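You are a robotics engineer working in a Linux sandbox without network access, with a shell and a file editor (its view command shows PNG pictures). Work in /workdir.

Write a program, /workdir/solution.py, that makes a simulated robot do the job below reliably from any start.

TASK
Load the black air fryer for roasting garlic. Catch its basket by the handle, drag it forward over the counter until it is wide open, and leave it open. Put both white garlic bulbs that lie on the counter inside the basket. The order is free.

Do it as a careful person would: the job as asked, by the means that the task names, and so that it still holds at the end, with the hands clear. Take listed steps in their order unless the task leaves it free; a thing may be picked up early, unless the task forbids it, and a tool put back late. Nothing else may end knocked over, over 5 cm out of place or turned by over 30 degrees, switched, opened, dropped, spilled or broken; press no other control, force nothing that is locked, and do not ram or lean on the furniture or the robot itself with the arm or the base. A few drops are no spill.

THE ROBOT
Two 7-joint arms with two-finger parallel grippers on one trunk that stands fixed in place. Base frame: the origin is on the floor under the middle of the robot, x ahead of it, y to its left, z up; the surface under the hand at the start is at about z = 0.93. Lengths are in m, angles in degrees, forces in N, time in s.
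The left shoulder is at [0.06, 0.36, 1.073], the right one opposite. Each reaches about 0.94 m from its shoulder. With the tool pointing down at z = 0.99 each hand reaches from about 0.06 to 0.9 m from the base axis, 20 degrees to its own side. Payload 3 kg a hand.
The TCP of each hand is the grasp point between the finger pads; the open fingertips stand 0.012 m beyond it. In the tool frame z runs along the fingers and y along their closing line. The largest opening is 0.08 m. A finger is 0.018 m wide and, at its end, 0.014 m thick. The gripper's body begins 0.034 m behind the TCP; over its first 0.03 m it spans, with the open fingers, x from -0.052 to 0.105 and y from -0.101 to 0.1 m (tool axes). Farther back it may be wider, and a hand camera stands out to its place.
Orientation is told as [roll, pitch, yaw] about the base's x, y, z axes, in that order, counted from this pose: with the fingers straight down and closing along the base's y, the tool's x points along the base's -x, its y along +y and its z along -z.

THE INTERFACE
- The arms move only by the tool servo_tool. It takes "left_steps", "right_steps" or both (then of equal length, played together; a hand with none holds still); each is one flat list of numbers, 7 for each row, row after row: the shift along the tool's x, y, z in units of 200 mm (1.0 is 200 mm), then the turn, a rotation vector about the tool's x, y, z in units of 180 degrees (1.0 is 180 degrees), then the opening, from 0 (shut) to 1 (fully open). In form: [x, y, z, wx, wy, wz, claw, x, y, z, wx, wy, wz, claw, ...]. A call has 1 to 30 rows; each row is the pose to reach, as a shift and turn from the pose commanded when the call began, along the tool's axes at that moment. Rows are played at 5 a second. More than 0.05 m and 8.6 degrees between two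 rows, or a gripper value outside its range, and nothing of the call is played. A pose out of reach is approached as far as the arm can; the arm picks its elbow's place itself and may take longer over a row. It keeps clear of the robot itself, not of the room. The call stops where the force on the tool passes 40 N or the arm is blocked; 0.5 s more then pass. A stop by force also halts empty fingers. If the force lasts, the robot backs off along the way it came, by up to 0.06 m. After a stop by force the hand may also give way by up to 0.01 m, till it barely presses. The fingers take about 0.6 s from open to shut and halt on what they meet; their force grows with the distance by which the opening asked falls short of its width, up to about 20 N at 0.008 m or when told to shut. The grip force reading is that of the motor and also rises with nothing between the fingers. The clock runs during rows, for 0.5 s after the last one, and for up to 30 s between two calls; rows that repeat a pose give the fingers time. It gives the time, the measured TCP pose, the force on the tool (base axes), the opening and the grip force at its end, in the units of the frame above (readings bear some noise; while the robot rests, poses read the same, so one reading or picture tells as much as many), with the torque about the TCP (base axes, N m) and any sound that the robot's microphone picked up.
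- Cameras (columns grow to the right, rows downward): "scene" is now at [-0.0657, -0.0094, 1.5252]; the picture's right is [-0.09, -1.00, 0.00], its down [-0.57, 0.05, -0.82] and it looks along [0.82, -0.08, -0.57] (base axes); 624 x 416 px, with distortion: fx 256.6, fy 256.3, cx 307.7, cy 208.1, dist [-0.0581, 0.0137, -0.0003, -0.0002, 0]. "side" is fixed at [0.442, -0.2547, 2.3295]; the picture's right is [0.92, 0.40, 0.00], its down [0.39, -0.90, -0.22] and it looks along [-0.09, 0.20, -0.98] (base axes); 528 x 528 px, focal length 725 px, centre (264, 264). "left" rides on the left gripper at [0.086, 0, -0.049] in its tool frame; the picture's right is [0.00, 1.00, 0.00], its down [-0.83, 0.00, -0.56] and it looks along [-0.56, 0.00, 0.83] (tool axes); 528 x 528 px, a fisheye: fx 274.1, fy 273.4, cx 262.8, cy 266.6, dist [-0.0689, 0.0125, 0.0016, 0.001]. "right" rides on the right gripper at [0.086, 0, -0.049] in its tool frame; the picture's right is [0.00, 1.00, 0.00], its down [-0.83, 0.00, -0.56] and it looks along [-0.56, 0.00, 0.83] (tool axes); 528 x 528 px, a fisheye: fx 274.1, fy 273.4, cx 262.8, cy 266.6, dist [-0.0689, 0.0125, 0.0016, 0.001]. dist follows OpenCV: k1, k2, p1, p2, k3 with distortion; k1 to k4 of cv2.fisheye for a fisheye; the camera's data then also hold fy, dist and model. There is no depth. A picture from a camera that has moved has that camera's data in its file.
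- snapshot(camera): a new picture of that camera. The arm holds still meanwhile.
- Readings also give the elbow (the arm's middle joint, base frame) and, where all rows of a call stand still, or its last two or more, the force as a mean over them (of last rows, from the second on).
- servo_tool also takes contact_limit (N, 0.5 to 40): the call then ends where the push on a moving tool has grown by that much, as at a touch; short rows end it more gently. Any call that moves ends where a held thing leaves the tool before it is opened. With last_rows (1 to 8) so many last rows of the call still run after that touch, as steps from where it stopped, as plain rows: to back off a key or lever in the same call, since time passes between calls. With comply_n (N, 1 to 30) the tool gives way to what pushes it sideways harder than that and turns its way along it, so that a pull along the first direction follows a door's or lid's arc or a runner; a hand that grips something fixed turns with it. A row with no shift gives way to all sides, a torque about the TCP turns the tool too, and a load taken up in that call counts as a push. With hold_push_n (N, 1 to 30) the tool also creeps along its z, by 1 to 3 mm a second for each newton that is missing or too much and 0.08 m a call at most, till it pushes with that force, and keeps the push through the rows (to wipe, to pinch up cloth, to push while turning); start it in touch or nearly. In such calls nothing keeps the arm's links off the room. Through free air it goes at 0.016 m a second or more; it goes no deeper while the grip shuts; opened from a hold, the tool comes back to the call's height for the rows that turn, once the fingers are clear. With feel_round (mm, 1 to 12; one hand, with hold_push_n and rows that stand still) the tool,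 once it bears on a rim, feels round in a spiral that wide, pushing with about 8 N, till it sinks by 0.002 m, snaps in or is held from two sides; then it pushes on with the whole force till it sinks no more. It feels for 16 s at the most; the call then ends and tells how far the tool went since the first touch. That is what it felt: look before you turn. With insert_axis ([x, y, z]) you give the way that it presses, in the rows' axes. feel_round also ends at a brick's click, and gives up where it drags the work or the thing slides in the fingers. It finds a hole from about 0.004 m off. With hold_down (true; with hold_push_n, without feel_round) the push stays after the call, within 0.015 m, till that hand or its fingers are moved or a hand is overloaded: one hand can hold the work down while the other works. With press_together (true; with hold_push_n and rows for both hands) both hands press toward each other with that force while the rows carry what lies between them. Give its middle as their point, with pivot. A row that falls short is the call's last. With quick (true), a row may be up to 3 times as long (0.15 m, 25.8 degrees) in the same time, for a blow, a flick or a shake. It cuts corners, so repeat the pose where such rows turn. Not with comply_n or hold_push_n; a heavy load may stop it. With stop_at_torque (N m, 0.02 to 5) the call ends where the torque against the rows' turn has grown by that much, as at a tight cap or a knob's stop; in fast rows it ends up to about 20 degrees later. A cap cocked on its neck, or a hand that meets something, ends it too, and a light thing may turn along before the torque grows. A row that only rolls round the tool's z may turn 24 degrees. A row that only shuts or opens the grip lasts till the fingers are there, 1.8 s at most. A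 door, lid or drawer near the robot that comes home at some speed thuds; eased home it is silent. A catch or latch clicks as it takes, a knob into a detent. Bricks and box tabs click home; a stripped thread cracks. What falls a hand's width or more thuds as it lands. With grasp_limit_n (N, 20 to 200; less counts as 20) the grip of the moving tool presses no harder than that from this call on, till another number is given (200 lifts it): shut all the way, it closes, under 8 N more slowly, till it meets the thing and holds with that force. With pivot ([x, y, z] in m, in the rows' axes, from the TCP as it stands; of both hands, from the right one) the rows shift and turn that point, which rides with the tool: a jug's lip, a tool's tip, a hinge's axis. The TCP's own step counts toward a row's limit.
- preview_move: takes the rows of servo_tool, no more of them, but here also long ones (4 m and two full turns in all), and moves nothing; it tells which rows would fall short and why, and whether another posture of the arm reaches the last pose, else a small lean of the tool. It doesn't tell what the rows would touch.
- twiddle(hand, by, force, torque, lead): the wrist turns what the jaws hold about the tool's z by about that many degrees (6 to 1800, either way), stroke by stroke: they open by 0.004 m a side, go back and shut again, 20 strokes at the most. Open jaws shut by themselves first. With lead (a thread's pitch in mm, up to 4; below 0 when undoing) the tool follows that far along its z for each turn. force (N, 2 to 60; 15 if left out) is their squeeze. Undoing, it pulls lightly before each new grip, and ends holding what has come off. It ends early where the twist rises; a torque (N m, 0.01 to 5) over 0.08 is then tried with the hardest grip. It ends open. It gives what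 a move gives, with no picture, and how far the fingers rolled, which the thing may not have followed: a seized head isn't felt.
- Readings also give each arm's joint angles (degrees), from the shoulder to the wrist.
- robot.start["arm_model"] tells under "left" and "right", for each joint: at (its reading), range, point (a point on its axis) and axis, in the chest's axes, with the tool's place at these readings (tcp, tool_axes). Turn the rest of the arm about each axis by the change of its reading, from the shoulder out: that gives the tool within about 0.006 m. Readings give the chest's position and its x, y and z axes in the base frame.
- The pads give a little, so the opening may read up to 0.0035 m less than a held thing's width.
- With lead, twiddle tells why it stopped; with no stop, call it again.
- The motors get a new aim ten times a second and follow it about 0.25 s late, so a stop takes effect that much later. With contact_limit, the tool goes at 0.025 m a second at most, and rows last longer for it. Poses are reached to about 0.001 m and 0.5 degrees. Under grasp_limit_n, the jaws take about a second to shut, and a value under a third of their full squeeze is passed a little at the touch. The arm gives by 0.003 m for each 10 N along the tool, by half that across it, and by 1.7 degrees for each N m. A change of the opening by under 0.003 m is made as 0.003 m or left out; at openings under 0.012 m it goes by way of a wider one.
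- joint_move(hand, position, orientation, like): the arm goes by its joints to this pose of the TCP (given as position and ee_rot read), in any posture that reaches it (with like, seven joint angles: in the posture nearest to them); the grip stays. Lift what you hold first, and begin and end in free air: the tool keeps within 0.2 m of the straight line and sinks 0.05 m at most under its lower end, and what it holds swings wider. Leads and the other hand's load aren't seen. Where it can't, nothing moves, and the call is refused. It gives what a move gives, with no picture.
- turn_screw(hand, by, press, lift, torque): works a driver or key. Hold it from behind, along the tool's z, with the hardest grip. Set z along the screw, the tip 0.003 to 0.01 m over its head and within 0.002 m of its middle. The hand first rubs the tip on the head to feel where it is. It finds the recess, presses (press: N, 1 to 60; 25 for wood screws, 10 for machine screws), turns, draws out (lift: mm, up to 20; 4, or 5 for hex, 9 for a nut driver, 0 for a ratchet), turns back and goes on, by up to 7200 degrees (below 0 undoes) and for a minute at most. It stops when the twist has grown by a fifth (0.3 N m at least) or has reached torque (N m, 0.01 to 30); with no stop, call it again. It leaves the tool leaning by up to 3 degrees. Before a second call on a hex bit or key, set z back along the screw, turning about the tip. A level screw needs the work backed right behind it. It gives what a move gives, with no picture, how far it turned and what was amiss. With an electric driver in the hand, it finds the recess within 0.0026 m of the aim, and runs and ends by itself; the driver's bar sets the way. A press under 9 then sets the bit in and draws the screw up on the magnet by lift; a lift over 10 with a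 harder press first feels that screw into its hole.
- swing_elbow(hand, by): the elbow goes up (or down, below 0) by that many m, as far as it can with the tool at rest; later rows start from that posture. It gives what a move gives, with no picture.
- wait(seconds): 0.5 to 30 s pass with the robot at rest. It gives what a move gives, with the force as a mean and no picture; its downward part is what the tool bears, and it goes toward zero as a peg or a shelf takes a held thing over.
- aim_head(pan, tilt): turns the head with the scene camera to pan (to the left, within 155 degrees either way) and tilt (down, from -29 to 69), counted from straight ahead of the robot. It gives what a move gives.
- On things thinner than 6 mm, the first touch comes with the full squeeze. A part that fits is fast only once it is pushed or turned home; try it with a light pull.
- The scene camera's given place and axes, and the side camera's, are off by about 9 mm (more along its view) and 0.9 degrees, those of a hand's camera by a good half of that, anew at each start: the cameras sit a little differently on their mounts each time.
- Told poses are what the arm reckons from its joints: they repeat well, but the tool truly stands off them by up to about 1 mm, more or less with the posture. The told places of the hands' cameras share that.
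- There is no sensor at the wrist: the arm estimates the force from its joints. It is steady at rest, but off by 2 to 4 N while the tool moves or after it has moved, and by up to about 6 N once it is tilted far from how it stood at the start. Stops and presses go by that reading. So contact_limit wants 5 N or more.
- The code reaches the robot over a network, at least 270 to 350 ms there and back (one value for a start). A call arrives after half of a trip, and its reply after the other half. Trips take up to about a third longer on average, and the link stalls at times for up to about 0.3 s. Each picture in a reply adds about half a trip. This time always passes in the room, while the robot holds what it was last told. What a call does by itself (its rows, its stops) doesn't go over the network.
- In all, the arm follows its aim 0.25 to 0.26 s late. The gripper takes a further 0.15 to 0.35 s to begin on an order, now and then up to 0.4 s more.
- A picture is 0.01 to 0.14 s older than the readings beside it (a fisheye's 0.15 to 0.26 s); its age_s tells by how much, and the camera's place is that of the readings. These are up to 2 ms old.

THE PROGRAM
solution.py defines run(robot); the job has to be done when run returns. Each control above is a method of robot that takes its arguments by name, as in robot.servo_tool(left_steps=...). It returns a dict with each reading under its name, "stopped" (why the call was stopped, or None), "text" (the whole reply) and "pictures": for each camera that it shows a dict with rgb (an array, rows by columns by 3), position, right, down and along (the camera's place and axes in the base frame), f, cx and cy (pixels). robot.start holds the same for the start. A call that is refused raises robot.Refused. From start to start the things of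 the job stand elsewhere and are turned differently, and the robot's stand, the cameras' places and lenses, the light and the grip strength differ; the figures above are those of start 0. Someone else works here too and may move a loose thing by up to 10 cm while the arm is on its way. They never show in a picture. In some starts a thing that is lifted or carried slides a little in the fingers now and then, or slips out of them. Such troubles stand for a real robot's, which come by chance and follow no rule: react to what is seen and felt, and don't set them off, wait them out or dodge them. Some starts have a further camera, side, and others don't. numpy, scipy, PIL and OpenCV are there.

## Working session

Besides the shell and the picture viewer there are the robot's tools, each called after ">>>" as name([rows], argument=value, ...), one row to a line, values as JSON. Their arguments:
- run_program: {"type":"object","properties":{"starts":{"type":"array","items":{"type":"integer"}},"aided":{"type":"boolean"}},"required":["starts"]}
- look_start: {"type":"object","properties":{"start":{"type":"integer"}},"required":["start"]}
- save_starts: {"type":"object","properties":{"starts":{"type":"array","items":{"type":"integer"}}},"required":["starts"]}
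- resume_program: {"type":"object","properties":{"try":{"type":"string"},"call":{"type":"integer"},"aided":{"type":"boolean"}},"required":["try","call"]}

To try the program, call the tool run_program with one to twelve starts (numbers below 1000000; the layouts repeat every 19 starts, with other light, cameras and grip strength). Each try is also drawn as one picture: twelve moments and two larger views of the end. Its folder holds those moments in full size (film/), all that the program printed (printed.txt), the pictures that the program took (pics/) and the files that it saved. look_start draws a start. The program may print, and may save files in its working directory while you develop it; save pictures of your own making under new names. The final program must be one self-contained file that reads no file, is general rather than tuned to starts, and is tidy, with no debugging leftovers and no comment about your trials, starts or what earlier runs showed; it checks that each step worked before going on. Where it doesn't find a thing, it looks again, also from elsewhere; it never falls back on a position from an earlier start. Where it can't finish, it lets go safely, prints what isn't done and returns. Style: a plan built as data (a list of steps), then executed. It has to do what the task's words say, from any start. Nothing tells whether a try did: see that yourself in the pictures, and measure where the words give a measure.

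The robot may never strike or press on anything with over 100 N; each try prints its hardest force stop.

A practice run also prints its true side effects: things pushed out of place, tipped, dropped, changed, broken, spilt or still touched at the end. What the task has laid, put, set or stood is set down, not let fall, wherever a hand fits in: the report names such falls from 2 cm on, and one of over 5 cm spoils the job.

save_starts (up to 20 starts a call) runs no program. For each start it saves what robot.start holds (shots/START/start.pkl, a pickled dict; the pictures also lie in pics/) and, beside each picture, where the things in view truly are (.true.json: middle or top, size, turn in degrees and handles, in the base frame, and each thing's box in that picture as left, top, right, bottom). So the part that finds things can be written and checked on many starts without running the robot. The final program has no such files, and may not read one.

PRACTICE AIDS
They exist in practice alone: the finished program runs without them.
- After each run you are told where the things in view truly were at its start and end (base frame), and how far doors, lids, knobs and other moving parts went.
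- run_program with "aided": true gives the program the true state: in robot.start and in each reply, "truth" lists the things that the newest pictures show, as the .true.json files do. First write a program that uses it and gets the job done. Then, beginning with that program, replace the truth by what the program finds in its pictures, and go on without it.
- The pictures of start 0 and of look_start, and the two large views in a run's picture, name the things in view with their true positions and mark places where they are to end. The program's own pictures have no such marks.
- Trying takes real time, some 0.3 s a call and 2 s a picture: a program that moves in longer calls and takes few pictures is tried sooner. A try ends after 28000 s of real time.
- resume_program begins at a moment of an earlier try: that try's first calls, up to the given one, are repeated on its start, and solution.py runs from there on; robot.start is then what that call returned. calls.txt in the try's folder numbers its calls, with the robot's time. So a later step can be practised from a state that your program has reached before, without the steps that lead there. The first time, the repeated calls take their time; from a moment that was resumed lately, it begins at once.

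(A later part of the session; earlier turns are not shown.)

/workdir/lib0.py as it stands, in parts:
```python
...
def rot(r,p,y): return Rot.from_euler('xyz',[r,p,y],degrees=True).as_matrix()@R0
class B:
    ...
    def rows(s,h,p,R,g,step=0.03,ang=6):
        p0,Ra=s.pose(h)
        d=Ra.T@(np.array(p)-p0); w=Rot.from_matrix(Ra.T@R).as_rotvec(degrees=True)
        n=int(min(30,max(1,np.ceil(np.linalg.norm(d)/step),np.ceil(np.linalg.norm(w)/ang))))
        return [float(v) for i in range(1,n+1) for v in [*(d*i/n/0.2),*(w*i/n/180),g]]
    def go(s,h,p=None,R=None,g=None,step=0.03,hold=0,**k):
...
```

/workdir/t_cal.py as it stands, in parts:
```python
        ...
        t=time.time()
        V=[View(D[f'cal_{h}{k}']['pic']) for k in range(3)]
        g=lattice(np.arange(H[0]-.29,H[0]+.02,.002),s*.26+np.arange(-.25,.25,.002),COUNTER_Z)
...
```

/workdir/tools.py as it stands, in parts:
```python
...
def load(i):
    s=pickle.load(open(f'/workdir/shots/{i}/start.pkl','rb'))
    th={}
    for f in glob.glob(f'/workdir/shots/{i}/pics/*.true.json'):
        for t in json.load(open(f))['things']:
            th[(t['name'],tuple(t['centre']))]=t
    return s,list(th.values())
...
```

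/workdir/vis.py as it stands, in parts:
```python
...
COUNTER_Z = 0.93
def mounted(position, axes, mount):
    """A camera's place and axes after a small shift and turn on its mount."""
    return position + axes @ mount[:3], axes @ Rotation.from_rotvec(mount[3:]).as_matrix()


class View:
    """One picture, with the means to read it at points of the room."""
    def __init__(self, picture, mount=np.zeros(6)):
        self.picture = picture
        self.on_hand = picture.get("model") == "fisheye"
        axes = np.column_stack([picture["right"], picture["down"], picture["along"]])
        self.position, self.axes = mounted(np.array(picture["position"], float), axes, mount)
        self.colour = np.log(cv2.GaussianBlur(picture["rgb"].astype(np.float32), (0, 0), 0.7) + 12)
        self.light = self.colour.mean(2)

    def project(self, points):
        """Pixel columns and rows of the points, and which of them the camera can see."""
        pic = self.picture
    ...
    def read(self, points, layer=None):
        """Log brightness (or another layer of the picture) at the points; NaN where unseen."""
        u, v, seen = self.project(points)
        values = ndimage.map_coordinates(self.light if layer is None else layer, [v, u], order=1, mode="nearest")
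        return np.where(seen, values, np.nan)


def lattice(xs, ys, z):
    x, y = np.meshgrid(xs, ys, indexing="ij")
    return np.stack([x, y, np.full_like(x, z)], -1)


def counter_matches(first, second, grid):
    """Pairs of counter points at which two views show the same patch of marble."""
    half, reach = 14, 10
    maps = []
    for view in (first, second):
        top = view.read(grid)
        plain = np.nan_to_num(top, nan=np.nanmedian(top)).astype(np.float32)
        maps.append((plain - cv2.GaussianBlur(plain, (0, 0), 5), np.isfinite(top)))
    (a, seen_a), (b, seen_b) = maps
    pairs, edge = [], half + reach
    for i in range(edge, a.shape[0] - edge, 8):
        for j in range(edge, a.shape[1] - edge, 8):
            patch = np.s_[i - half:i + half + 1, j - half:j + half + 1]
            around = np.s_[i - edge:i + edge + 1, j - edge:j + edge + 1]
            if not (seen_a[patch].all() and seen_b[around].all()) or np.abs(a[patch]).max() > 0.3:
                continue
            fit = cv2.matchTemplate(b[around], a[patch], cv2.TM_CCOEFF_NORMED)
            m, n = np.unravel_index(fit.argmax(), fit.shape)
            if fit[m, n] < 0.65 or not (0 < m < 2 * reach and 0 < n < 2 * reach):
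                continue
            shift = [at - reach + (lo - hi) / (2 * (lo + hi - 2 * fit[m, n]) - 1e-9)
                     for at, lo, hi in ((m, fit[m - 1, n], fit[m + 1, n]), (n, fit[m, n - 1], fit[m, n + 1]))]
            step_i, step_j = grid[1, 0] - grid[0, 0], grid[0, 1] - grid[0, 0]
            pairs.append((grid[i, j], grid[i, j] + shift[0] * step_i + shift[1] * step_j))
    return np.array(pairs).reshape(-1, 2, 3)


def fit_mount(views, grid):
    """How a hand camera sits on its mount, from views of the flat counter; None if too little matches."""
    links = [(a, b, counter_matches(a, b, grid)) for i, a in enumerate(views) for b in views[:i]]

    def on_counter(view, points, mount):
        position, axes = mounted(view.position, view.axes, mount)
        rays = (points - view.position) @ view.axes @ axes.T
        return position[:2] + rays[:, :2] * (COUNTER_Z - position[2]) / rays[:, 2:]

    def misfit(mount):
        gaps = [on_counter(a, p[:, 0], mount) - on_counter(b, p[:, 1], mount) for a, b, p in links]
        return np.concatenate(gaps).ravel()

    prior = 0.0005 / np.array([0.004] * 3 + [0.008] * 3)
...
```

View /workdir/v/a.png

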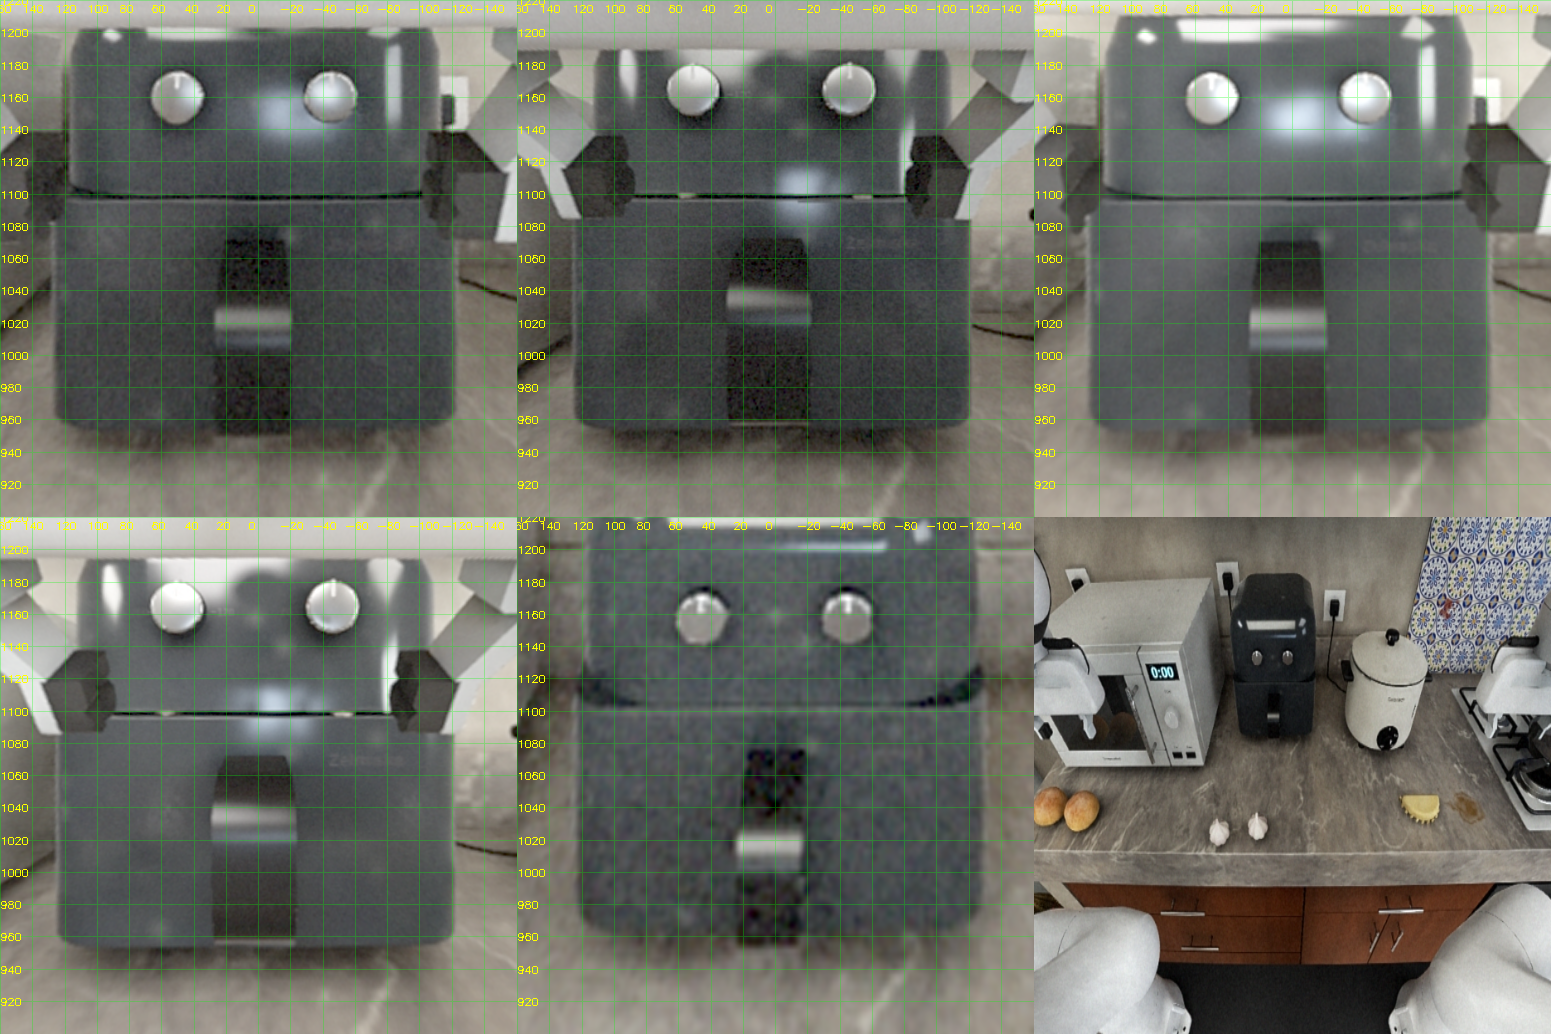

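```bash
cd /workdir; cat lib0.py > solution.py; cat >> solution.py <<'E'
import io,contextlib
def run(robot):
    b=B(robot)
    def q(*a,**k):
        with contextlib.redirect_stdout(io.StringIO()): L=b.go(*a,hold=0,**k)
        h=a[0]
        print(h,a[1],'->',L[h+'_position'],L[h+'_ee_rot'],L[h+'_joint angles'],L[h+'_elbow'],L['stopped'],[l for l in L['text'].split('\n') if ':' not in l])
    def pv(h,p,R):
        r=robot.preview_move(**{h+'_steps':b.rows(h,p,R,1.)})
        print('PV',p,{k:v for k,v in r.items() if k not in('truth','pictures')})
    q('left',[0.30,0.2,1.22],rot(0,0,0)); q('left',[0.30,0.45,1.22],rot(0,0,0))
    q('right',[0.30,-0.3,1.22],rot(0,0,0))
    q('right',[0.27,-0.36,1.15],rot(0,0,0))
    pv('right',[0.27,-0.36,0.957],rot(0,0,0))
    pv('right',[0.27,-0.36,0.957],rot(0,-20,0))
    pv('right',[0.30,-0.36,1.10],rot(0,0,0))
    q('right',[0.27,-0.36,0.957],rot(0,0,0))
    q('right',[0.27,-0.36,1.15],rot(0,0,0))
    q('right',[0.32,-0.40,1.15],rot(0,0,0))
    q('right',[0.32,-0.40,0.957],rot(0,0,0))
    q('right',[0.32,-0.40,0.957],rot(0,-15,0))
    q('right',[0.32,-0.40,1.15],rot(0,0,0))
    q('right',[0.32,-0.1,1.15],rot(0,0,0))
    q('right',[0.32,0.05,1.15],rot(0,-30,0))
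    q('right',[0.30,-0.45,1.22],rot(0,0,0))
    q('right',[0.30,-0.62,1.25],rot(0,0,0))
    q('left',[0.32,0.0,1.17],rot(0,0,0))
    q('left',[0.32,-0.36,1.15],rot(0,0,0))
    q('left',[0.28,-0.36,0.957],rot(0,0,0))
E
```

```text
(no output)
```

>>> run_program(starts=[16], aided=true)

```text
start 16: the program ran to its end; ended at 43 s after 20 calls; force stops 0; side effects: none; picture: runs/007_start16/film.png
truly, at the start (base frame, m): air fryer basket middle [0.617, 0.0, 1.018], slid to 0.0 (shut 0.0, open 0.195); garlic bulb middle [0.302, 0.078, 0.957], turned 42.0 degrees; garlic bulb middle [0.405, -0.413, 0.957], turned 99.0 degrees; air fryer temperature dial middle [0.548, 0.045, 1.16], turned to 0.0 degrees (shut 0.0, open 270.0); air fryer timer dial middle [0.548, -0.045, 1.16], turned to 0.0 degrees (shut 0.0, open 270.0); microwave time dial middle [0.453, 0.292, 1.087], turned to -0.0 degrees (shut 0.0, open 330.0); rice cooker lid middle [0.633, -0.38, 1.145], turned -90.0 degrees; microwave start button middle [0.462, 0.27, 0.979], slid to -0.0 (shut 0.0, open 0.002); rice cooker heat dial middle [0.503, -0.38, 0.982], turned to 210.0 degrees (shut 210.0, open 0.0); microwave stop button middle [0.462, 0.314, 0.979], slid to -0.0 (shut 0.0, open 0.002); rice cooker middle [0.633, -0.38, 1.025], turned -90.0 degrees; tin of sweetcorn middle [0.689, -0.158, 1.538], turned -67.0 degrees; air fryer plug middle [0.888, 0.185, 1.2], turned -90.0 degrees; air fryer cord middle [0.852, 0.18, 1.021]
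truly, at the end (base frame, m): air fryer basket middle [0.617, 0.0, 1.018], slid to 0.0 (shut 0.0, open 0.195); garlic bulb middle [0.302, 0.078, 0.957], turned 42.0 degrees; garlic bulb middle [0.405, -0.413, 0.957], turned 99.0 degrees; rice cooker heat dial middle [0.503, -0.38, 0.982], turned to 210.0 degrees (shut 210.0, open 0.0); empanada middle [0.346, -0.68, 0.941], turned 90.0 degrees; rice cooker middle [0.633, -0.38, 1.025], turned -90.0 degrees; rice cooker lid middle [0.633, -0.38, 1.145], turned -90.0 degrees; baking tin drawer middle [0.491, -0.42, 0.704], slid to 0.0 (shut 0.0, open 0.457); frying pan middle [0.42, -0.88, 1.012], turned 110.0 degrees; air fryer timer dial middle [0.548, -0.045, 1.16], turned to 0.0 degrees (shut 0.0, open 270.0)
truly, parts that move: air fryer basket slides from 0 (shut) to 195 (open) mm: 0 at the start, 0 to 0 on the way, 0 at the end; air fryer temperature dial turns from 0 (shut) to 270 (open) degrees: 0 at the start, 0 to 0 on the way, 0 at the end; air fryer timer dial turns from 0 (shut) to 270 (open) degrees: 0 at the start, 0 to 0 on the way, 0 at the end; microwave time dial turns from 0 (shut) to 330 (open) degrees: -0 at the start, -0 to -0 on the way, -0 at the end; microwave start button slides from 0 (shut) to 2 (open) mm: -0 at the start, -0 to -0 on the way, -0 at the end; rice cooker heat dial turns from 210 (shut) to 0 (open) degrees: 210 at the start, 210 to 210 on the way, 210 at the end; microwave stop button slides from 0 (shut) to 2 (open) mm: -0 at the start, -0 to -0 on the way, -0 at the end; microwave door turns from 0 (shut) to 100 (open) degrees: 0 at the start, 0 to 0 on the way, 0 at the end
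s about the base axes)"}
PV [0.27, -0.36, 0.957] {'stopped': None, 'text': 'right hand would fall short: row 4, 5, 6, 7 (row 4: joint 4 at its end (1 is at the shoulder); short by 0.016 m and 2.0 degrees; another posture of the arm reaches the last pose)', 'right hand would fall short': 'row 4, 5, 6, 7 (row 4: joint 4 at its end (1 is at the shoulder); short by 0.016 m and 2.0 degrees; another posture of the arm reaches the last pose)'}
PV [0.3, -0.36, 1.1] {'stopped': None, 'text': 'every row is in reach', 'every row is in reach': ''}
right [0.27, -0.36, 0.957] -> [0.2699, -0.3608, 1.0186] [0.0, 0.0, 0.0] [41.3, -85.3, -40.1, 173.7, -40.0, 90.1, 37.3] [-0.138, -0.6039, 1.1619] None []
right [0.27, -0.36, 1.15] -> [0.2701, -0.3595, 1.1501] [0.0, 0.0, 0.0] [49.7, -79.2, -26.3, 154.6, -26.5, 101.9, 38.4] [-0.104, -0.61, 1.2048] None []
right [0.32, -0.4, 1.15] -> [0.32, -0.4007, 1.1493] [0.1, 0.2, 0.0] [50.4, -74.3, -35.0, 149.2, -33.9, 99.9, 33.1] [-0.0849, -0.6111, 1.2241] None []
right [0.32, -0.4, 0.957] -> [0.3196, -0.3996, 0.957] [-0.2, 0.0, 0.0] [42.1, -74.1, -60.3, 171.5, -58.6, 78.5, 34.6] [-0.109, -0.609, 1.1989] None []
right [0.32, -0.4, 0.957] -> [0.3205, -0.4002, 0.9572] [-0.1, -4.0, 0.0] [39.6, -77.7, -60.9, 173.8, -62.3, 77.6, 34.5] [-0.125, -0.6069, 1.1791] None []
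right [0.32, -0.4, 1.15] -> [0.3203, -0.3988, 1.1508] [-0.2, 0.1, 0.1] [51.2, -74.4, -34.9, 149.0, -34.2, 100.3, 33.7] [-0.0821, -0.6129, 1.2229] None []
right [0.32, -0.1, 1.15] -> [0.3207, -0.1007, 1.1499] [-0.2, 0.0, 0.0] [73.9, -38.2, -23.2, 139.6, -14.6, 76.8, 58.8] [0.054, -0.4989, 1.3681] None []
right [0.32, 0.05, 1.15] -> [0.321, 0.0503, 1.1505] [0.4, -29.8, -0.5] [73.0, -20.2, -6.5, 133.0, -34.8, 59.2, 83.2] [0.059, -0.3939, 1.3979] None []
right [0.3, -0.45, 1.22] -> [0.2999, -0.4502, 1.2207] [0.2, -0.2, 0.5] [56.0, -78.8, -32.0, 137.1, -35.0, 114.8, 32.0] [-0.0699, -0.6299, 1.2031] None []
right [0.3, -0.62, 1.25] -> [0.3, -0.6203, 1.2507] [-0.1, 0.0, -0.4] [54.5, -80.5, -38.8, 119.5, -50.0, 126.0, 12.4] [-0.0731, -0.6349, 1.1889] None []
left [0.32, 0.0, 1.17] -> [0.3206, -0.0002, 1.1688] [0.2, 0.0, 0.0] [27.5, -22.7, 22.8, 125.8, 8.8, 75.6, 46.5] [-0.0009, 0.3559, 1.394] None []
left [0.32, -0.36, 1.15] -> [0.3196, -0.342, 1.1509] [0.0, 0.0, 0.0] [61.4, 53.2, 28.4, 27.4, -22.9, 101.9, 74.4] [0.1679, 0.0811, 1.2039] None []
left [0.28, -0.36, 0.957] -> [0.2916, -0.3548, 1.0112] [0.0, 0.0, 0.0] [52.2, 46.1, 32.5, 64.6, -23.6, 75.4, 82.3] [0.194, 0.115, 1.2421] None []
```

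```bash
cd /workdir; python3 - <<'E'
s=open('vis.py').read()
s=s[:s.index('def counter_matches')]
s+='''def counter_matches(first, second, grid):
    """Pairs of counter points at which two views show the same patch of marble."""
    half, reach = 14, 14
    maps = []
    for view in (first, second):
        top = view.read(grid)
        plain = np.nan_to_num(top, nan=0.0).astype(np.float32)
        maps.append((plain - cv2.GaussianBlur(plain, (0, 0), 5), np.isfinite(top)))
    (a, seen_a), (b, seen_b) = maps
    steps = np.array([grid[1, 0] - grid[0, 0], grid[0, 1] - grid[0, 0]])
    pairs, edge = [], half + reach
    for i in range(edge, a.shape[0] - edge, 8):
        for j in range(edge, a.shape[1] - edge, 8):
            patch = np.s_[i - half:i + half + 1, j - half:j + half + 1]
            around = np.s_[i - edge:i + edge + 1, j - edge:j + edge + 1]
            if not (seen_a[patch].all() and seen_b[around].all()) or np.abs(a[patch]).max() > 0.3:
                continue
            fit = cv2.matchTemplate(b[around], a[patch], cv2.TM_CCOEFF_NORMED)
            m, n = np.unravel_index(fit.argmax(), fit.shape)
            if fit[m, n] < 0.6 or not (0 < m < 2 * reach and 0 < n < 2 * reach):
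                continue
            shift = [at - reach + (lo - hi) / (2 * (lo + hi - 2 * fit[m, n]) - 1e-9)
                     for at, lo, hi in ((m, fit[m - 1, n], fit[m + 1, n]), (n, fit[m, n - 1], fit[m, n + 1]))]
            pairs.append((grid[i, j], grid[i, j] + shift @ steps))
    return np.array(pairs).reshape(-1, 2, 3)


def fit_mount(views, grid, trusted=()):
    """How a camera sits on its mount, such that its views of the flat counter agree with each
    other and with the trusted views. None if too little of the counter matches."""
    links = [(a, b, counter_matches(a, b, grid)) for i, a in enumerate(views) for b in [*views[:i], *trusted]]

    def on_counter(view, points, mount):
        if view in trusted:
            return points[:, :2]
        position, axes = mounted(view.position, view.axes, mount)
        rays = (points - view.position) @ view.axes @ axes.T
        return position[:2] + rays[:, :2] * (COUNTER_Z - position[2]) / rays[:, 2:]

    def misfit(mount):
        return np.concatenate([on_counter(a, p[:, 0], mount) - on_counter(b, p[:, 1], mount) for a, b, p in links])

    prior = np.array([0.12] * 3 + [0.06] * 3)
    mount = np.zeros(6)
    for tolerance in (0.005, 0.0007):
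        mount = least_squares(lambda m: np.r_[misfit(m).ravel(), m * prior], mount, loss="cauchy",
                              f_scale=tolerance, x_scale=0.004).x
    agreeing = (np.linalg.norm(misfit(mount), axis=1) < 0.0015).sum()
    #DBG print([len(l[2]) for l in links], agreeing, np.median(np.abs(misfit(mount))).round(5))
    return mount if agreeing >= 40 else None


class Fryer:
    """The fryer's frame: origin on the floor under the shut handle, x into the fryer."""

    def __init__(self, x, y, yaw):
        self.origin, self.yaw = np.array([x, y, 0.0]), yaw
        c, s = np.cos(np.radians(yaw)), np.sin(np.radians(yaw))
        self.axes = np.array([[c, -s, 0], [s, c, 0], [0, 0, 1]])

    def to_base(self, points):
        return np.asarray(points) @ self.axes.T + self.origin

    def to_local(self, points):
        return (np.asarray(points) - self.origin) @ self.axes


PANEL_X, PANEL_HALF, PANEL_CORNER, PANEL_FOOT = 0.065, 0.13, 0.025, 0.953
DIAL_X, DIAL_Y, DIAL_Z, DIAL_R = 0.049, 0.045, 1.16, 0.015


def fryer_outline(eye, slide):
    """Points on the fryer's edges as seen from eye, with the way to their lighter side, by part."""
    parts = {}
    heights = np.linspace(0.97, 1.08, 16)
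    for name, side in (("left", 1), ("right", -1)):
        corner = np.array([PANEL_X + PANEL_CORNER - slide, side * (PANEL_HALF - PANEL_CORNER)])
        ray = corner - eye[:2]
        turn = np.arctan2(ray[1], ray[0]) + side * (np.pi / 2 + np.arcsin(PANEL_CORNER / np.hypot(*ray)))
        out = np.array([np.cos(turn), np.sin(turn), 0])
        parts[name] = np.array([[*corner, z] for z in heights]) + PANEL_CORNER * out, out
    across = np.r_[np.linspace(-0.1, -0.04, 8), np.linspace(0.04, 0.1, 8)]
    parts["foot"] = np.array([[PANEL_X - slide, y, PANEL_FOOT] for y in across]), np.array([0, 0, -1.0])
    turns = np.linspace(0, 2 * np.pi, 16, endpoint=False)
    ring = np.column_stack([0 * turns, np.cos(turns), np.sin(turns)])
    for name, side in (("left dial", 1), ("right dial", -1)):
        parts[name] = [DIAL_X, side * DIAL_Y, DIAL_Z] + DIAL_R * ring, -ring
    return parts


def fryer_contrast(view, fryer, width, slide=0.0, shifts=np.zeros((1, 3))):
    """For each part and each shift of the fryer, how much lighter its edges are on their lighter side."""
    scores = {}
    for name, (points, lighter) in fryer_outline(fryer.to_local(view.position), slide).items():
        light, dark = (view.read(fryer.to_base(points + sign * width * lighter) + shifts[:, None], view.clear)
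                       for sign in (1, -1))
        scores[name] = np.tanh(np.nan_to_num(light - dark) / 0.8).mean(-1)
    return scores


def find_fryer(view):
    """The shut fryer's rough place in a wide view: a dark front with two light dials above it. Or None."""
    shifts = lattice(np.arange(0.35, 0.8, 0.006), np.arange(-0.4, 0.4, 0.006), 0.0).reshape(-1, 3)
    guess = Fryer(0.55, 0.0, 0.0)
    shifts = shifts - guess.origin
    parts = fryer_contrast(view, guess, 0.008, shifts=shifts)
    score = sum(parts.values()) / len(parts) + np.min(list(parts.values()), 0)
    best = score.argmax()
    #DBG print({k: round(v[best],2) for k,v in parts.items()}, score[best], score[np.linalg.norm(shifts-shifts[best],axis=1)>0.04].max())
    return Fryer(*(guess.origin + shifts[best])[:2], 0.0) if score[best] > 0.3 else None


def refine_fryer(views, rough):
    """The shut fryer's exact place and turn from near views, or None if they don't show it."""
    def misfit(p, width, parts):
        scores = [fryer_contrast(view, Fryer(p[0] / 1000, p[1] / 1000, p[2]), width) for view in views]
        return -np.mean([score[part][0] for score in scores for part in parts])

    sharp = ["left", "right", "left dial", "right dial"]
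    p = min(([*(rough.origin[:2] * 1000), yaw] for yaw in (0, -10, 10, -20, 20)), key=lambda p: misfit(p, 0.01, sharp))
    for width in (0.01, 0.004, 0.0015):
        start = np.vstack([p, p + np.diag([1000, 1000, 300]) * width])
        fit = minimize(misfit, p, (width, sharp), "Nelder-Mead", options=dict(initial_simplex=start, xatol=0.05, fatol=1e-4))
        p = fit.x
    #DBG print(-fit.fun)
    return Fryer(p[0] / 1000, p[1] / 1000, p[2]) if -fit.fun > 0.2 else None


def measure_slide(view, fryer):
    """How far the basket is drawn out, by the outline of its front panel."""
    slides = np.arange(-0.01, 0.22, 0.002)
    scores = [fryer_contrast(view, fryer, 0.004, slide) for slide in slides]
    return slides[np.argmax([s["left"][0] + s["right"][0] + s["foot"][0] for s in scores])]


BULB_R, BULB_SQUAT, BULB_MIDDLE = 0.0255, 0.021, 0.022


def bulb_rings(view, centres, scales, layer=None):
    """The picture on rings round bulbs at these centres; scale 1 is a bulb's outline."""
    rays = centres - view.position
    rays /= np.linalg.norm(rays, axis=1, keepdims=True)
    level = np.cross(rays, [0, 0, 1]) + [0, 1e-6, 0]
    level /= np.linalg.norm(level, axis=1, keepdims=True)
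    tall = np.hypot(BULB_R * rays[:, 2], BULB_SQUAT * np.hypot(rays[:, 0], rays[:, 1]))
    upward = np.cross(level, rays) * tall[:, None]
    turns = np.linspace(0, 2 * np.pi, 24, endpoint=False)[:, None]
    ring = BULB_R * level[:, None] * np.cos(turns) + upward[:, None] * np.sin(turns)
    return [view.read(centres[:, None] + scale * ring, layer) for scale in scales]


def find_bulbs(view, low, high, floor=COUNTER_Z):
    """Middles of the garlic bulbs on a level between the corners low and high, the clearest first.
    A bulb is a round patch of the right size, lighter than nearly all around it and hardly coloured."""
    z = floor + BULB_MIDDLE
    grid = lattice(np.arange(low[0], high[0], 0.004), np.arange(low[1], high[1], 0.004), z)
    top = view.read(grid)
    if np.isnan(top).all():
        return []
    top = np.nan_to_num(top, nan=np.nanmedian(top))
    blobs = ndimage.gaussian_filter(top, 3) - ndimage.gaussian_filter(top, 8)
    found = []
    for seed in grid[(blobs == ndimage.maximum_filter(blobs, 7)) & (blobs > 0.04)]:
        for span, step, scales in ((0.016, 0.002, (0.75, 1.25)), (0.004, 0.0005, (0.9, 1.1))):
            offsets = np.arange(-span, span + 1e-6, step)
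            centres = lattice(seed[0] + offsets, seed[1] + offsets, z).reshape(-1, 3)
            inside, outside = bulb_rings(view, centres, scales)
            seed = centres[np.tanh(np.nan_to_num(inside - outside) / 0.4).mean(1).argmax()]
        core, rim, around = bulb_rings(view, seed[None], (0.35, 0.75, 1.4))
        contrast = np.percentile(np.nan_to_num(np.minimum(core, rim + 0.15) - around), 30)
        warm = [np.nanmedian(r) if np.isfinite(r).any() else np.nan for r in bulb_rings(view, seed[None], (0.5, 1.8), view.warmth)]
        found.append((contrast, seed, warm))
    return sorted(found, key=lambda f: -f[0])
'''
s=s.replace('''        self.light = self.colour.mean(2)
''','''        self.light = self.colour.mean(2)
        self.clear = self.light
        self.warmth = self.colour[..., 0] - self.colour[..., 2]
''')
open('vis.py','w').write(s)
E
cat > t_fry.py <<'E'
from tools import *
import time,vis
exec(open('vis.py').read().replace('#DBG ',''))
np.set_printoptions(suppress=True,precision=4,legacy='1.25')
for f in sorted(glob.glob('runs/006*/data2.pkl')):
    D=pickle.load(open(f,'rb')); H=D['H']; print('=====',f)
    S=View(D['scene']['pic']); t=time.time()
    F=find_fryer(S); print('coarse',F.origin[:2]-H[:2],time.time()-t)
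    T=[View(D[f'cal_{h}{k}']['pic'],D['mount'][h]) for h in('left','right') for k in range(2)]
    g=lattice(np.arange(H[0]-.29,H[0]+.02,.002),np.arange(-.55,.55,.002),COUNTER_Z)
    m=fit_mount([S],g,T); print('scene mount',m)
    S=View(D['scene']['pic'],m)
    F=find_fryer(S); print('coarse',F.origin[:2]-H[:2])
    V=[View(D[k]['pic'],D['mount']['right']) for k in('fry0','fry1')]
    F2=refine_fryer(V,F); print('fine',F2.origin[:2]-H[:2],F2.yaw,'slide',measure_slide(S,F2),time.time()-t)
    for k in ('scene','g0a','g0b','g1a','g1b'):
        G=np.array([t['centre'] for t in D[k]['truth'] if t['name']=='garlic bulb'])
        if k=='scene': v=S; lo,hi=(H[0]-.32,-.7),(H[0]+.05,.7)
        else:
            h='left' if D[k]['pic']['position'][1]>H[1] else 'right'; v=View(D[k]['pic'],D['mount'][h]); y=v.position[1]
            lo,hi=(H[0]-.32,y-.16),(H[0]+.05,y+.16)
        out=[]
        for c,p,w in find_bulbs(v,lo,hi)[:4]:
            d=p[:2]-G[:,:2]; i=np.linalg.norm(d,axis=1).argmin()
            out.append('%.2f %s w%.2f/%.2f'%(c,(d[i]*1000).round(1) if np.linalg.norm(d[i])<.02 else 'X'+str((p-H)[:2].round(2)),*w))
        print(k,*out,sep=' | ')
E
python3 t_fry.py
```

```text
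===== runs/006_start1/data2.pkl
{'left': 0.44, 'right': 0.36, 'foot': 0.21, 'left dial': 0.27, 'right dial': 0.19} 0.4780759 0.4163081
coarse [0.042 0.008] 0.14952683448791504
[14, 59, 108, 69] 201 0.00038
scene mount [ 0.0005  0.0147  0.0133 -0.0109  0.0075 -0.0061]
{'left': 0.72, 'right': 0.66, 'foot': 0.46, 'left dial': 0.58, 'right dial': 0.57} 1.0610422 0.5043742
coarse [-0.012  0.002]
0.19299781322479248Traceback (most recent call last):
  File "/workdir/t_fry.py", line 15, in <module>
    F2=refine_fryer(V,F); print('fine',F2.origin[:2]-H[:2],F2.yaw,'slide',measure_slide(S,F2),time.time()-t)
                                       ^^^^^^^^^
AttributeError: 'NoneType' object has no attribute 'origin'
```

```bash
cd /workdir && ls && cat vis.py
```

```text
lib0.py
model.py
opt1.py
opt2.py
pics
runs
shots
solution.py
start0
t_cal.py
t_fry.py
tools.py
v
vis.py
import cv2
import numpy as np
from scipy import ndimage
from scipy.optimize import least_squares, minimize
from scipy.spatial.transform import Rotation

COUNTER_Z = 0.93


def mounted(position, axes, mount):
    """A camera's place and axes after a small shift and turn on its mount."""
    return position + axes @ mount[:3], axes @ Rotation.from_rotvec(mount[3:]).as_matrix()


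class View:
    """One picture, with the means to read it at points of the room."""

    def __init__(self, picture, mount=np.zeros(6)):
        self.picture = picture
        self.on_hand = picture.get("model") == "fisheye"
        axes = np.column_stack([picture["right"], picture["down"], picture["along"]])
        self.position, self.axes = mounted(np.array(picture["position"], float), axes, mount)
        self.colour = np.log(cv2.GaussianBlur(picture["rgb"].astype(np.float32), (0, 0), 0.7) + 12)
        self.light = self.colour.mean(2)
        self.clear = self.light
        self.warmth = self.colour[..., 0] - self.colour[..., 2]

    def project(self, points):
        """Pixel columns and rows of the points, and which of them the camera can see."""
        pic = self.picture
        x, y, z = np.moveaxis((points - self.position) @ self.axes, -1, 0)
        k = pic.get("dist", np.zeros(5))
        side = np.hypot(x, y) + 1e-9
        angle = np.arctan2(side, z)
        seen = angle < 1.0
        if self.on_hand:
            a2 = angle ** 2
            scale = angle * (1 + a2 * (k[0] + a2 * (k[1] + a2 * (k[2] + a2 * k[3])))) / side
            a, b = x * scale, y * scale
            seen &= (b < 0.24) | ((b < 0.55) & (np.abs(a) < 0.25))      # the fingers hide the rest
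        else:
            a, b = x / np.maximum(z, 1e-3), y / np.maximum(z, 1e-3)
            r2 = a * a + b * b
            scale = 1 + r2 * (k[0] + r2 * (k[1] + r2 * k[4]))
            a, b = (a * scale + 2 * k[2] * a * b + k[3] * (r2 + 2 * a * a),
                    b * scale + 2 * k[3] * a * b + k[2] * (r2 + 2 * b * b))
        u, v = pic["cx"] + pic["f"] * a, pic["cy"] + pic.get("fy", pic["f"]) * b
        rows, cols = self.light.shape
        return u, v, seen & (u > 1) & (v > 1) & (u < cols - 2) & (v < rows - 2)

    def read(self, points, layer=None):
        """Log brightness (or another layer of the picture) at the points; NaN where unseen."""
        u, v, seen = self.project(points)
        values = ndimage.map_coordinates(self.light if layer is None else layer, [v, u], order=1, mode="nearest")
        return np.where(seen, values, np.nan)


def lattice(xs, ys, z):
    x, y = np.meshgrid(xs, ys, indexing="ij")
    return np.stack([x, y, np.full_like(x, z)], -1)


def counter_matches(first, second, grid):
    """Pairs of counter points at which two views show the same patch of marble."""
    half, reach = 14, 14
    maps = []
    for view in (first, second):
        top = view.read(grid)
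        plain = np.nan_to_num(top, nan=0.0).astype(np.float32)
        maps.append((plain - cv2.GaussianBlur(plain, (0, 0), 5), np.isfinite(top)))
    (a, seen_a), (b, seen_b) = maps
    steps = np.array([grid[1, 0] - grid[0, 0], grid[0, 1] - grid[0, 0]])
    pairs, edge = [], half + reach
    for i in range(edge, a.shape[0] - edge, 8):
        for j in range(edge, a.shape[1] - edge, 8):
            patch = np.s_[i - half:i + half + 1, j - half:j + half + 1]
            around = np.s_[i - edge:i + edge + 1, j - edge:j + edge + 1]
            if not (seen_a[patch].all() and seen_b[around].all()) or np.abs(a[patch]).max() > 0.3:
                continue
            fit = cv2.matchTemplate(b[around], a[patch], cv2.TM_CCOEFF_NORMED)
            m, n = np.unravel_index(fit.argmax(), fit.shape)
            if fit[m, n] < 0.6 or not (0 < m < 2 * reach and 0 < n < 2 * reach):
                continue
            shift = [at - reach + (lo - hi) / (2 * (lo + hi - 2 * fit[m, n]) - 1e-9)
                     for at, lo, hi in ((m, fit[m - 1, n], fit[m + 1, n]), (n, fit[m, n - 1], fit[m, n + 1]))]
            pairs.append((grid[i, j], grid[i, j] + shift @ steps))
    return np.array(pairs).reshape(-1, 2, 3)


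def fit_mount(views, grid, trusted=()):
    """How a camera sits on its mount, such that its views of the flat counter agree with each
    other and with the trusted views. None if too little of the counter matches."""
    links = [(a, b, counter_matches(a, b, grid)) for i, a in enumerate(views) for b in [*views[:i], *trusted]]

    def on_counter(view, points, mount):
        if view in trusted:
            return points[:, :2]
        position, axes = mounted(view.position, view.axes, mount)
        rays = (points - view.position) @ view.axes @ axes.T
        return position[:2] + rays[:, :2] * (COUNTER_Z - position[2]) / rays[:, 2:]

    def misfit(mount):
        return np.concatenate([on_counter(a, p[:, 0], mount) - on_counter(b, p[:, 1], mount) for a, b, p in links])

    prior = np.array([0.12] * 3 + [0.06] * 3)
    mount = np.zeros(6)
    for tolerance in (0.005, 0.0007):
        mount = least_squares(lambda m: np.r_[misfit(m).ravel(), m * prior], mount, loss="cauchy",
                              f_scale=tolerance, x_scale=0.004).x
    agreeing = (np.linalg.norm(misfit(mount), axis=1) < 0.0015).sum()
    #DBG print([len(l[2]) for l in links], agreeing, np.median(np.abs(misfit(mount))).round(5))
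    return mount if agreeing >= 40 else None


class Fryer:
    """The fryer's frame: origin on the floor under the shut handle, x into the fryer."""

    def __init__(self, x, y, yaw):
        self.origin, self.yaw = np.array([x, y, 0.0]), yaw
        c, s = np.cos(np.radians(yaw)), np.sin(np.radians(yaw))
        self.axes = np.array([[c, -s, 0], [s, c, 0], [0, 0, 1]])

    def to_base(self, points):
        return np.asarray(points) @ self.axes.T + self.origin

    def to_local(self, points):
        return (np.asarray(points) - self.origin) @ self.axes


PANEL_X, PANEL_HALF, PANEL_CORNER, PANEL_FOOT = 0.065, 0.13, 0.025, 0.953
DIAL_X, DIAL_Y, DIAL_Z, DIAL_R = 0.049, 0.045, 1.16, 0.015


def fryer_outline(eye, slide):
    """Points on the fryer's edges as seen from eye, with the way to their lighter side, by part."""
    parts = {}
    heights = np.linspace(0.97, 1.08, 16)
    for name, side in (("left", 1), ("right", -1)):
        corner = np.array([PANEL_X + PANEL_CORNER - slide, side * (PANEL_HALF - PANEL_CORNER)])
        ray = corner - eye[:2]
        turn = np.arctan2(ray[1], ray[0]) + side * (np.pi / 2 + np.arcsin(PANEL_CORNER / np.hypot(*ray)))
        out = np.array([np.cos(turn), np.sin(turn), 0])
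        parts[name] = np.array([[*corner, z] for z in heights]) + PANEL_CORNER * out, out
    across = np.r_[np.linspace(-0.1, -0.04, 8), np.linspace(0.04, 0.1, 8)]
    parts["foot"] = np.array([[PANEL_X - slide, y, PANEL_FOOT] for y in across]), np.array([0, 0, -1.0])
    turns = np.linspace(0, 2 * np.pi, 16, endpoint=False)
    ring = np.column_stack([0 * turns, np.cos(turns), np.sin(turns)])
    for name, side in (("left dial", 1), ("right dial", -1)):
        parts[name] = [DIAL_X, side * DIAL_Y, DIAL_Z] + DIAL_R * ring, -ring
    return parts


def fryer_contrast(view, fryer, width, slide=0.0, shifts=np.zeros((1, 3))):
    """For each part and each shift of the fryer, how much lighter its edges are on their lighter side."""
    scores = {}
    for name, (points, lighter) in fryer_outline(fryer.to_local(view.position), slide).items():
        light, dark = (view.read(fryer.to_base(points + sign * width * lighter) + shifts[:, None], view.clear)
                       for sign in (1, -1))
        scores[name] = np.tanh(np.nan_to_num(light - dark) / 0.8).mean(-1)
    return scores


def find_fryer(view):
    """The shut fryer's rough place in a wide view: a dark front with two light dials above it. Or None."""
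    shifts = lattice(np.arange(0.35, 0.8, 0.006), np.arange(-0.4, 0.4, 0.006), 0.0).reshape(-1, 3)
    guess = Fryer(0.55, 0.0, 0.0)
    shifts = shifts - guess.origin
    parts = fryer_contrast(view, guess, 0.008, shifts=shifts)
    score = sum(parts.values()) / len(parts) + np.min(list(parts.values()), 0)
    best = score.argmax()
    #DBG print({k: round(v[best],2) for k,v in parts.items()}, score[best], score[np.linalg.norm(shifts-shifts[best],axis=1)>0.04].max())
    return Fryer(*(guess.origin + shifts[best])[:2], 0.0) if score[best] > 0.3 else None


def refine_fryer(views, rough):
    """The shut fryer's exact place and turn from near views, or None if they don't show it."""
    def misfit(p, width, parts):
        scores = [fryer_contrast(view, Fryer(p[0] / 1000, p[1] / 1000, p[2]), width) for view in views]
        return -np.mean([score[part][0] for score in scores for part in parts])

    sharp = ["left", "right", "left dial", "right dial"]
    p = min(([*(rough.origin[:2] * 1000), yaw] for yaw in (0, -10, 10, -20, 20)), key=lambda p: misfit(p, 0.01, sharp))
    for width in (0.01, 0.004, 0.0015):
        start = np.vstack([p, p + np.diag([1000, 1000, 300]) * width])
        fit = minimize(misfit, p, (width, sharp), "Nelder-Mead", options=dict(initial_simplex=start, xatol=0.05, fatol=1e-4))
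        p = fit.x
    #DBG print(-fit.fun)
    return Fryer(p[0] / 1000, p[1] / 1000, p[2]) if -fit.fun > 0.2 else None


def measure_slide(view, fryer):
    """How far the basket is drawn out, by the outline of its front panel."""
    slides = np.arange(-0.01, 0.22, 0.002)
    scores = [fryer_contrast(view, fryer, 0.004, slide) for slide in slides]
    return slides[np.argmax([s["left"][0] + s["right"][0] + s["foot"][0] for s in scores])]


BULB_R, BULB_SQUAT, BULB_MIDDLE = 0.0255, 0.021, 0.022


def bulb_rings(view, centres, scales, layer=None):
    """The picture on rings round bulbs at these centres; scale 1 is a bulb's outline."""
    rays = centres - view.position
    rays /= np.linalg.norm(rays, axis=1, keepdims=True)
    level = np.cross(rays, [0, 0, 1]) + [0, 1e-6, 0]
    level /= np.linalg.norm(level, axis=1, keepdims=True)
    tall = np.hypot(BULB_R * rays[:, 2], BULB_SQUAT * np.hypot(rays[:, 0], rays[:, 1]))
    upward = np.cross(level, rays) * tall[:, None]
    turns = np.linspace(0, 2 * np.pi, 24, endpoint=False)[:, None]
    ring = BULB_R * level[:, None] * np.cos(turns) + upward[:, None] * np.sin(turns)
    return [view.read(centres[:, None] + scale * ring, layer) for scale in scales]


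def find_bulbs(view, low, high, floor=COUNTER_Z):
    """Middles of the garlic bulbs on a level between the corners low and high, the clearest first.
    A bulb is a round patch of the right size, lighter than nearly all around it and hardly coloured."""
    z = floor + BULB_MIDDLE
    grid = lattice(np.arange(low[0], high[0], 0.004), np.arange(low[1], high[1], 0.004), z)
    top = view.read(grid)
    if np.isnan(top).all():
        return []
    top = np.nan_to_num(top, nan=np.nanmedian(top))
    blobs = ndimage.gaussian_filter(top, 3) - ndimage.gaussian_filter(top, 8)
    found = []
    for seed in grid[(blobs == ndimage.maximum_filter(blobs, 7)) & (blobs > 0.04)]:
        for span, step, scales in ((0.016, 0.002, (0.75, 1.25)), (0.004, 0.0005, (0.9, 1.1))):
            offsets = np.arange(-span, span + 1e-6, step)
            centres = lattice(seed[0] + offsets, seed[1] + offsets, z).reshape(-1, 3)
            inside, outside = bulb_rings(view, centres, scales)
            seed = centres[np.tanh(np.nan_to_num(inside - outside) / 0.4).mean(1).argmax()]
        core, rim, around = bulb_rings(view, seed[None], (0.35, 0.75, 1.4))
        contrast = np.percentile(np.nan_to_num(np.minimum(core, rim + 0.15) - around), 30)
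        warm = [np.nanmedian(r) if np.isfinite(r).any() else np.nan for r in bulb_rings(view, seed[None], (0.5, 1.8), view.warmth)]
        found.append((contrast, seed, warm))
    return sorted(found, key=lambda f: -f[0])
```

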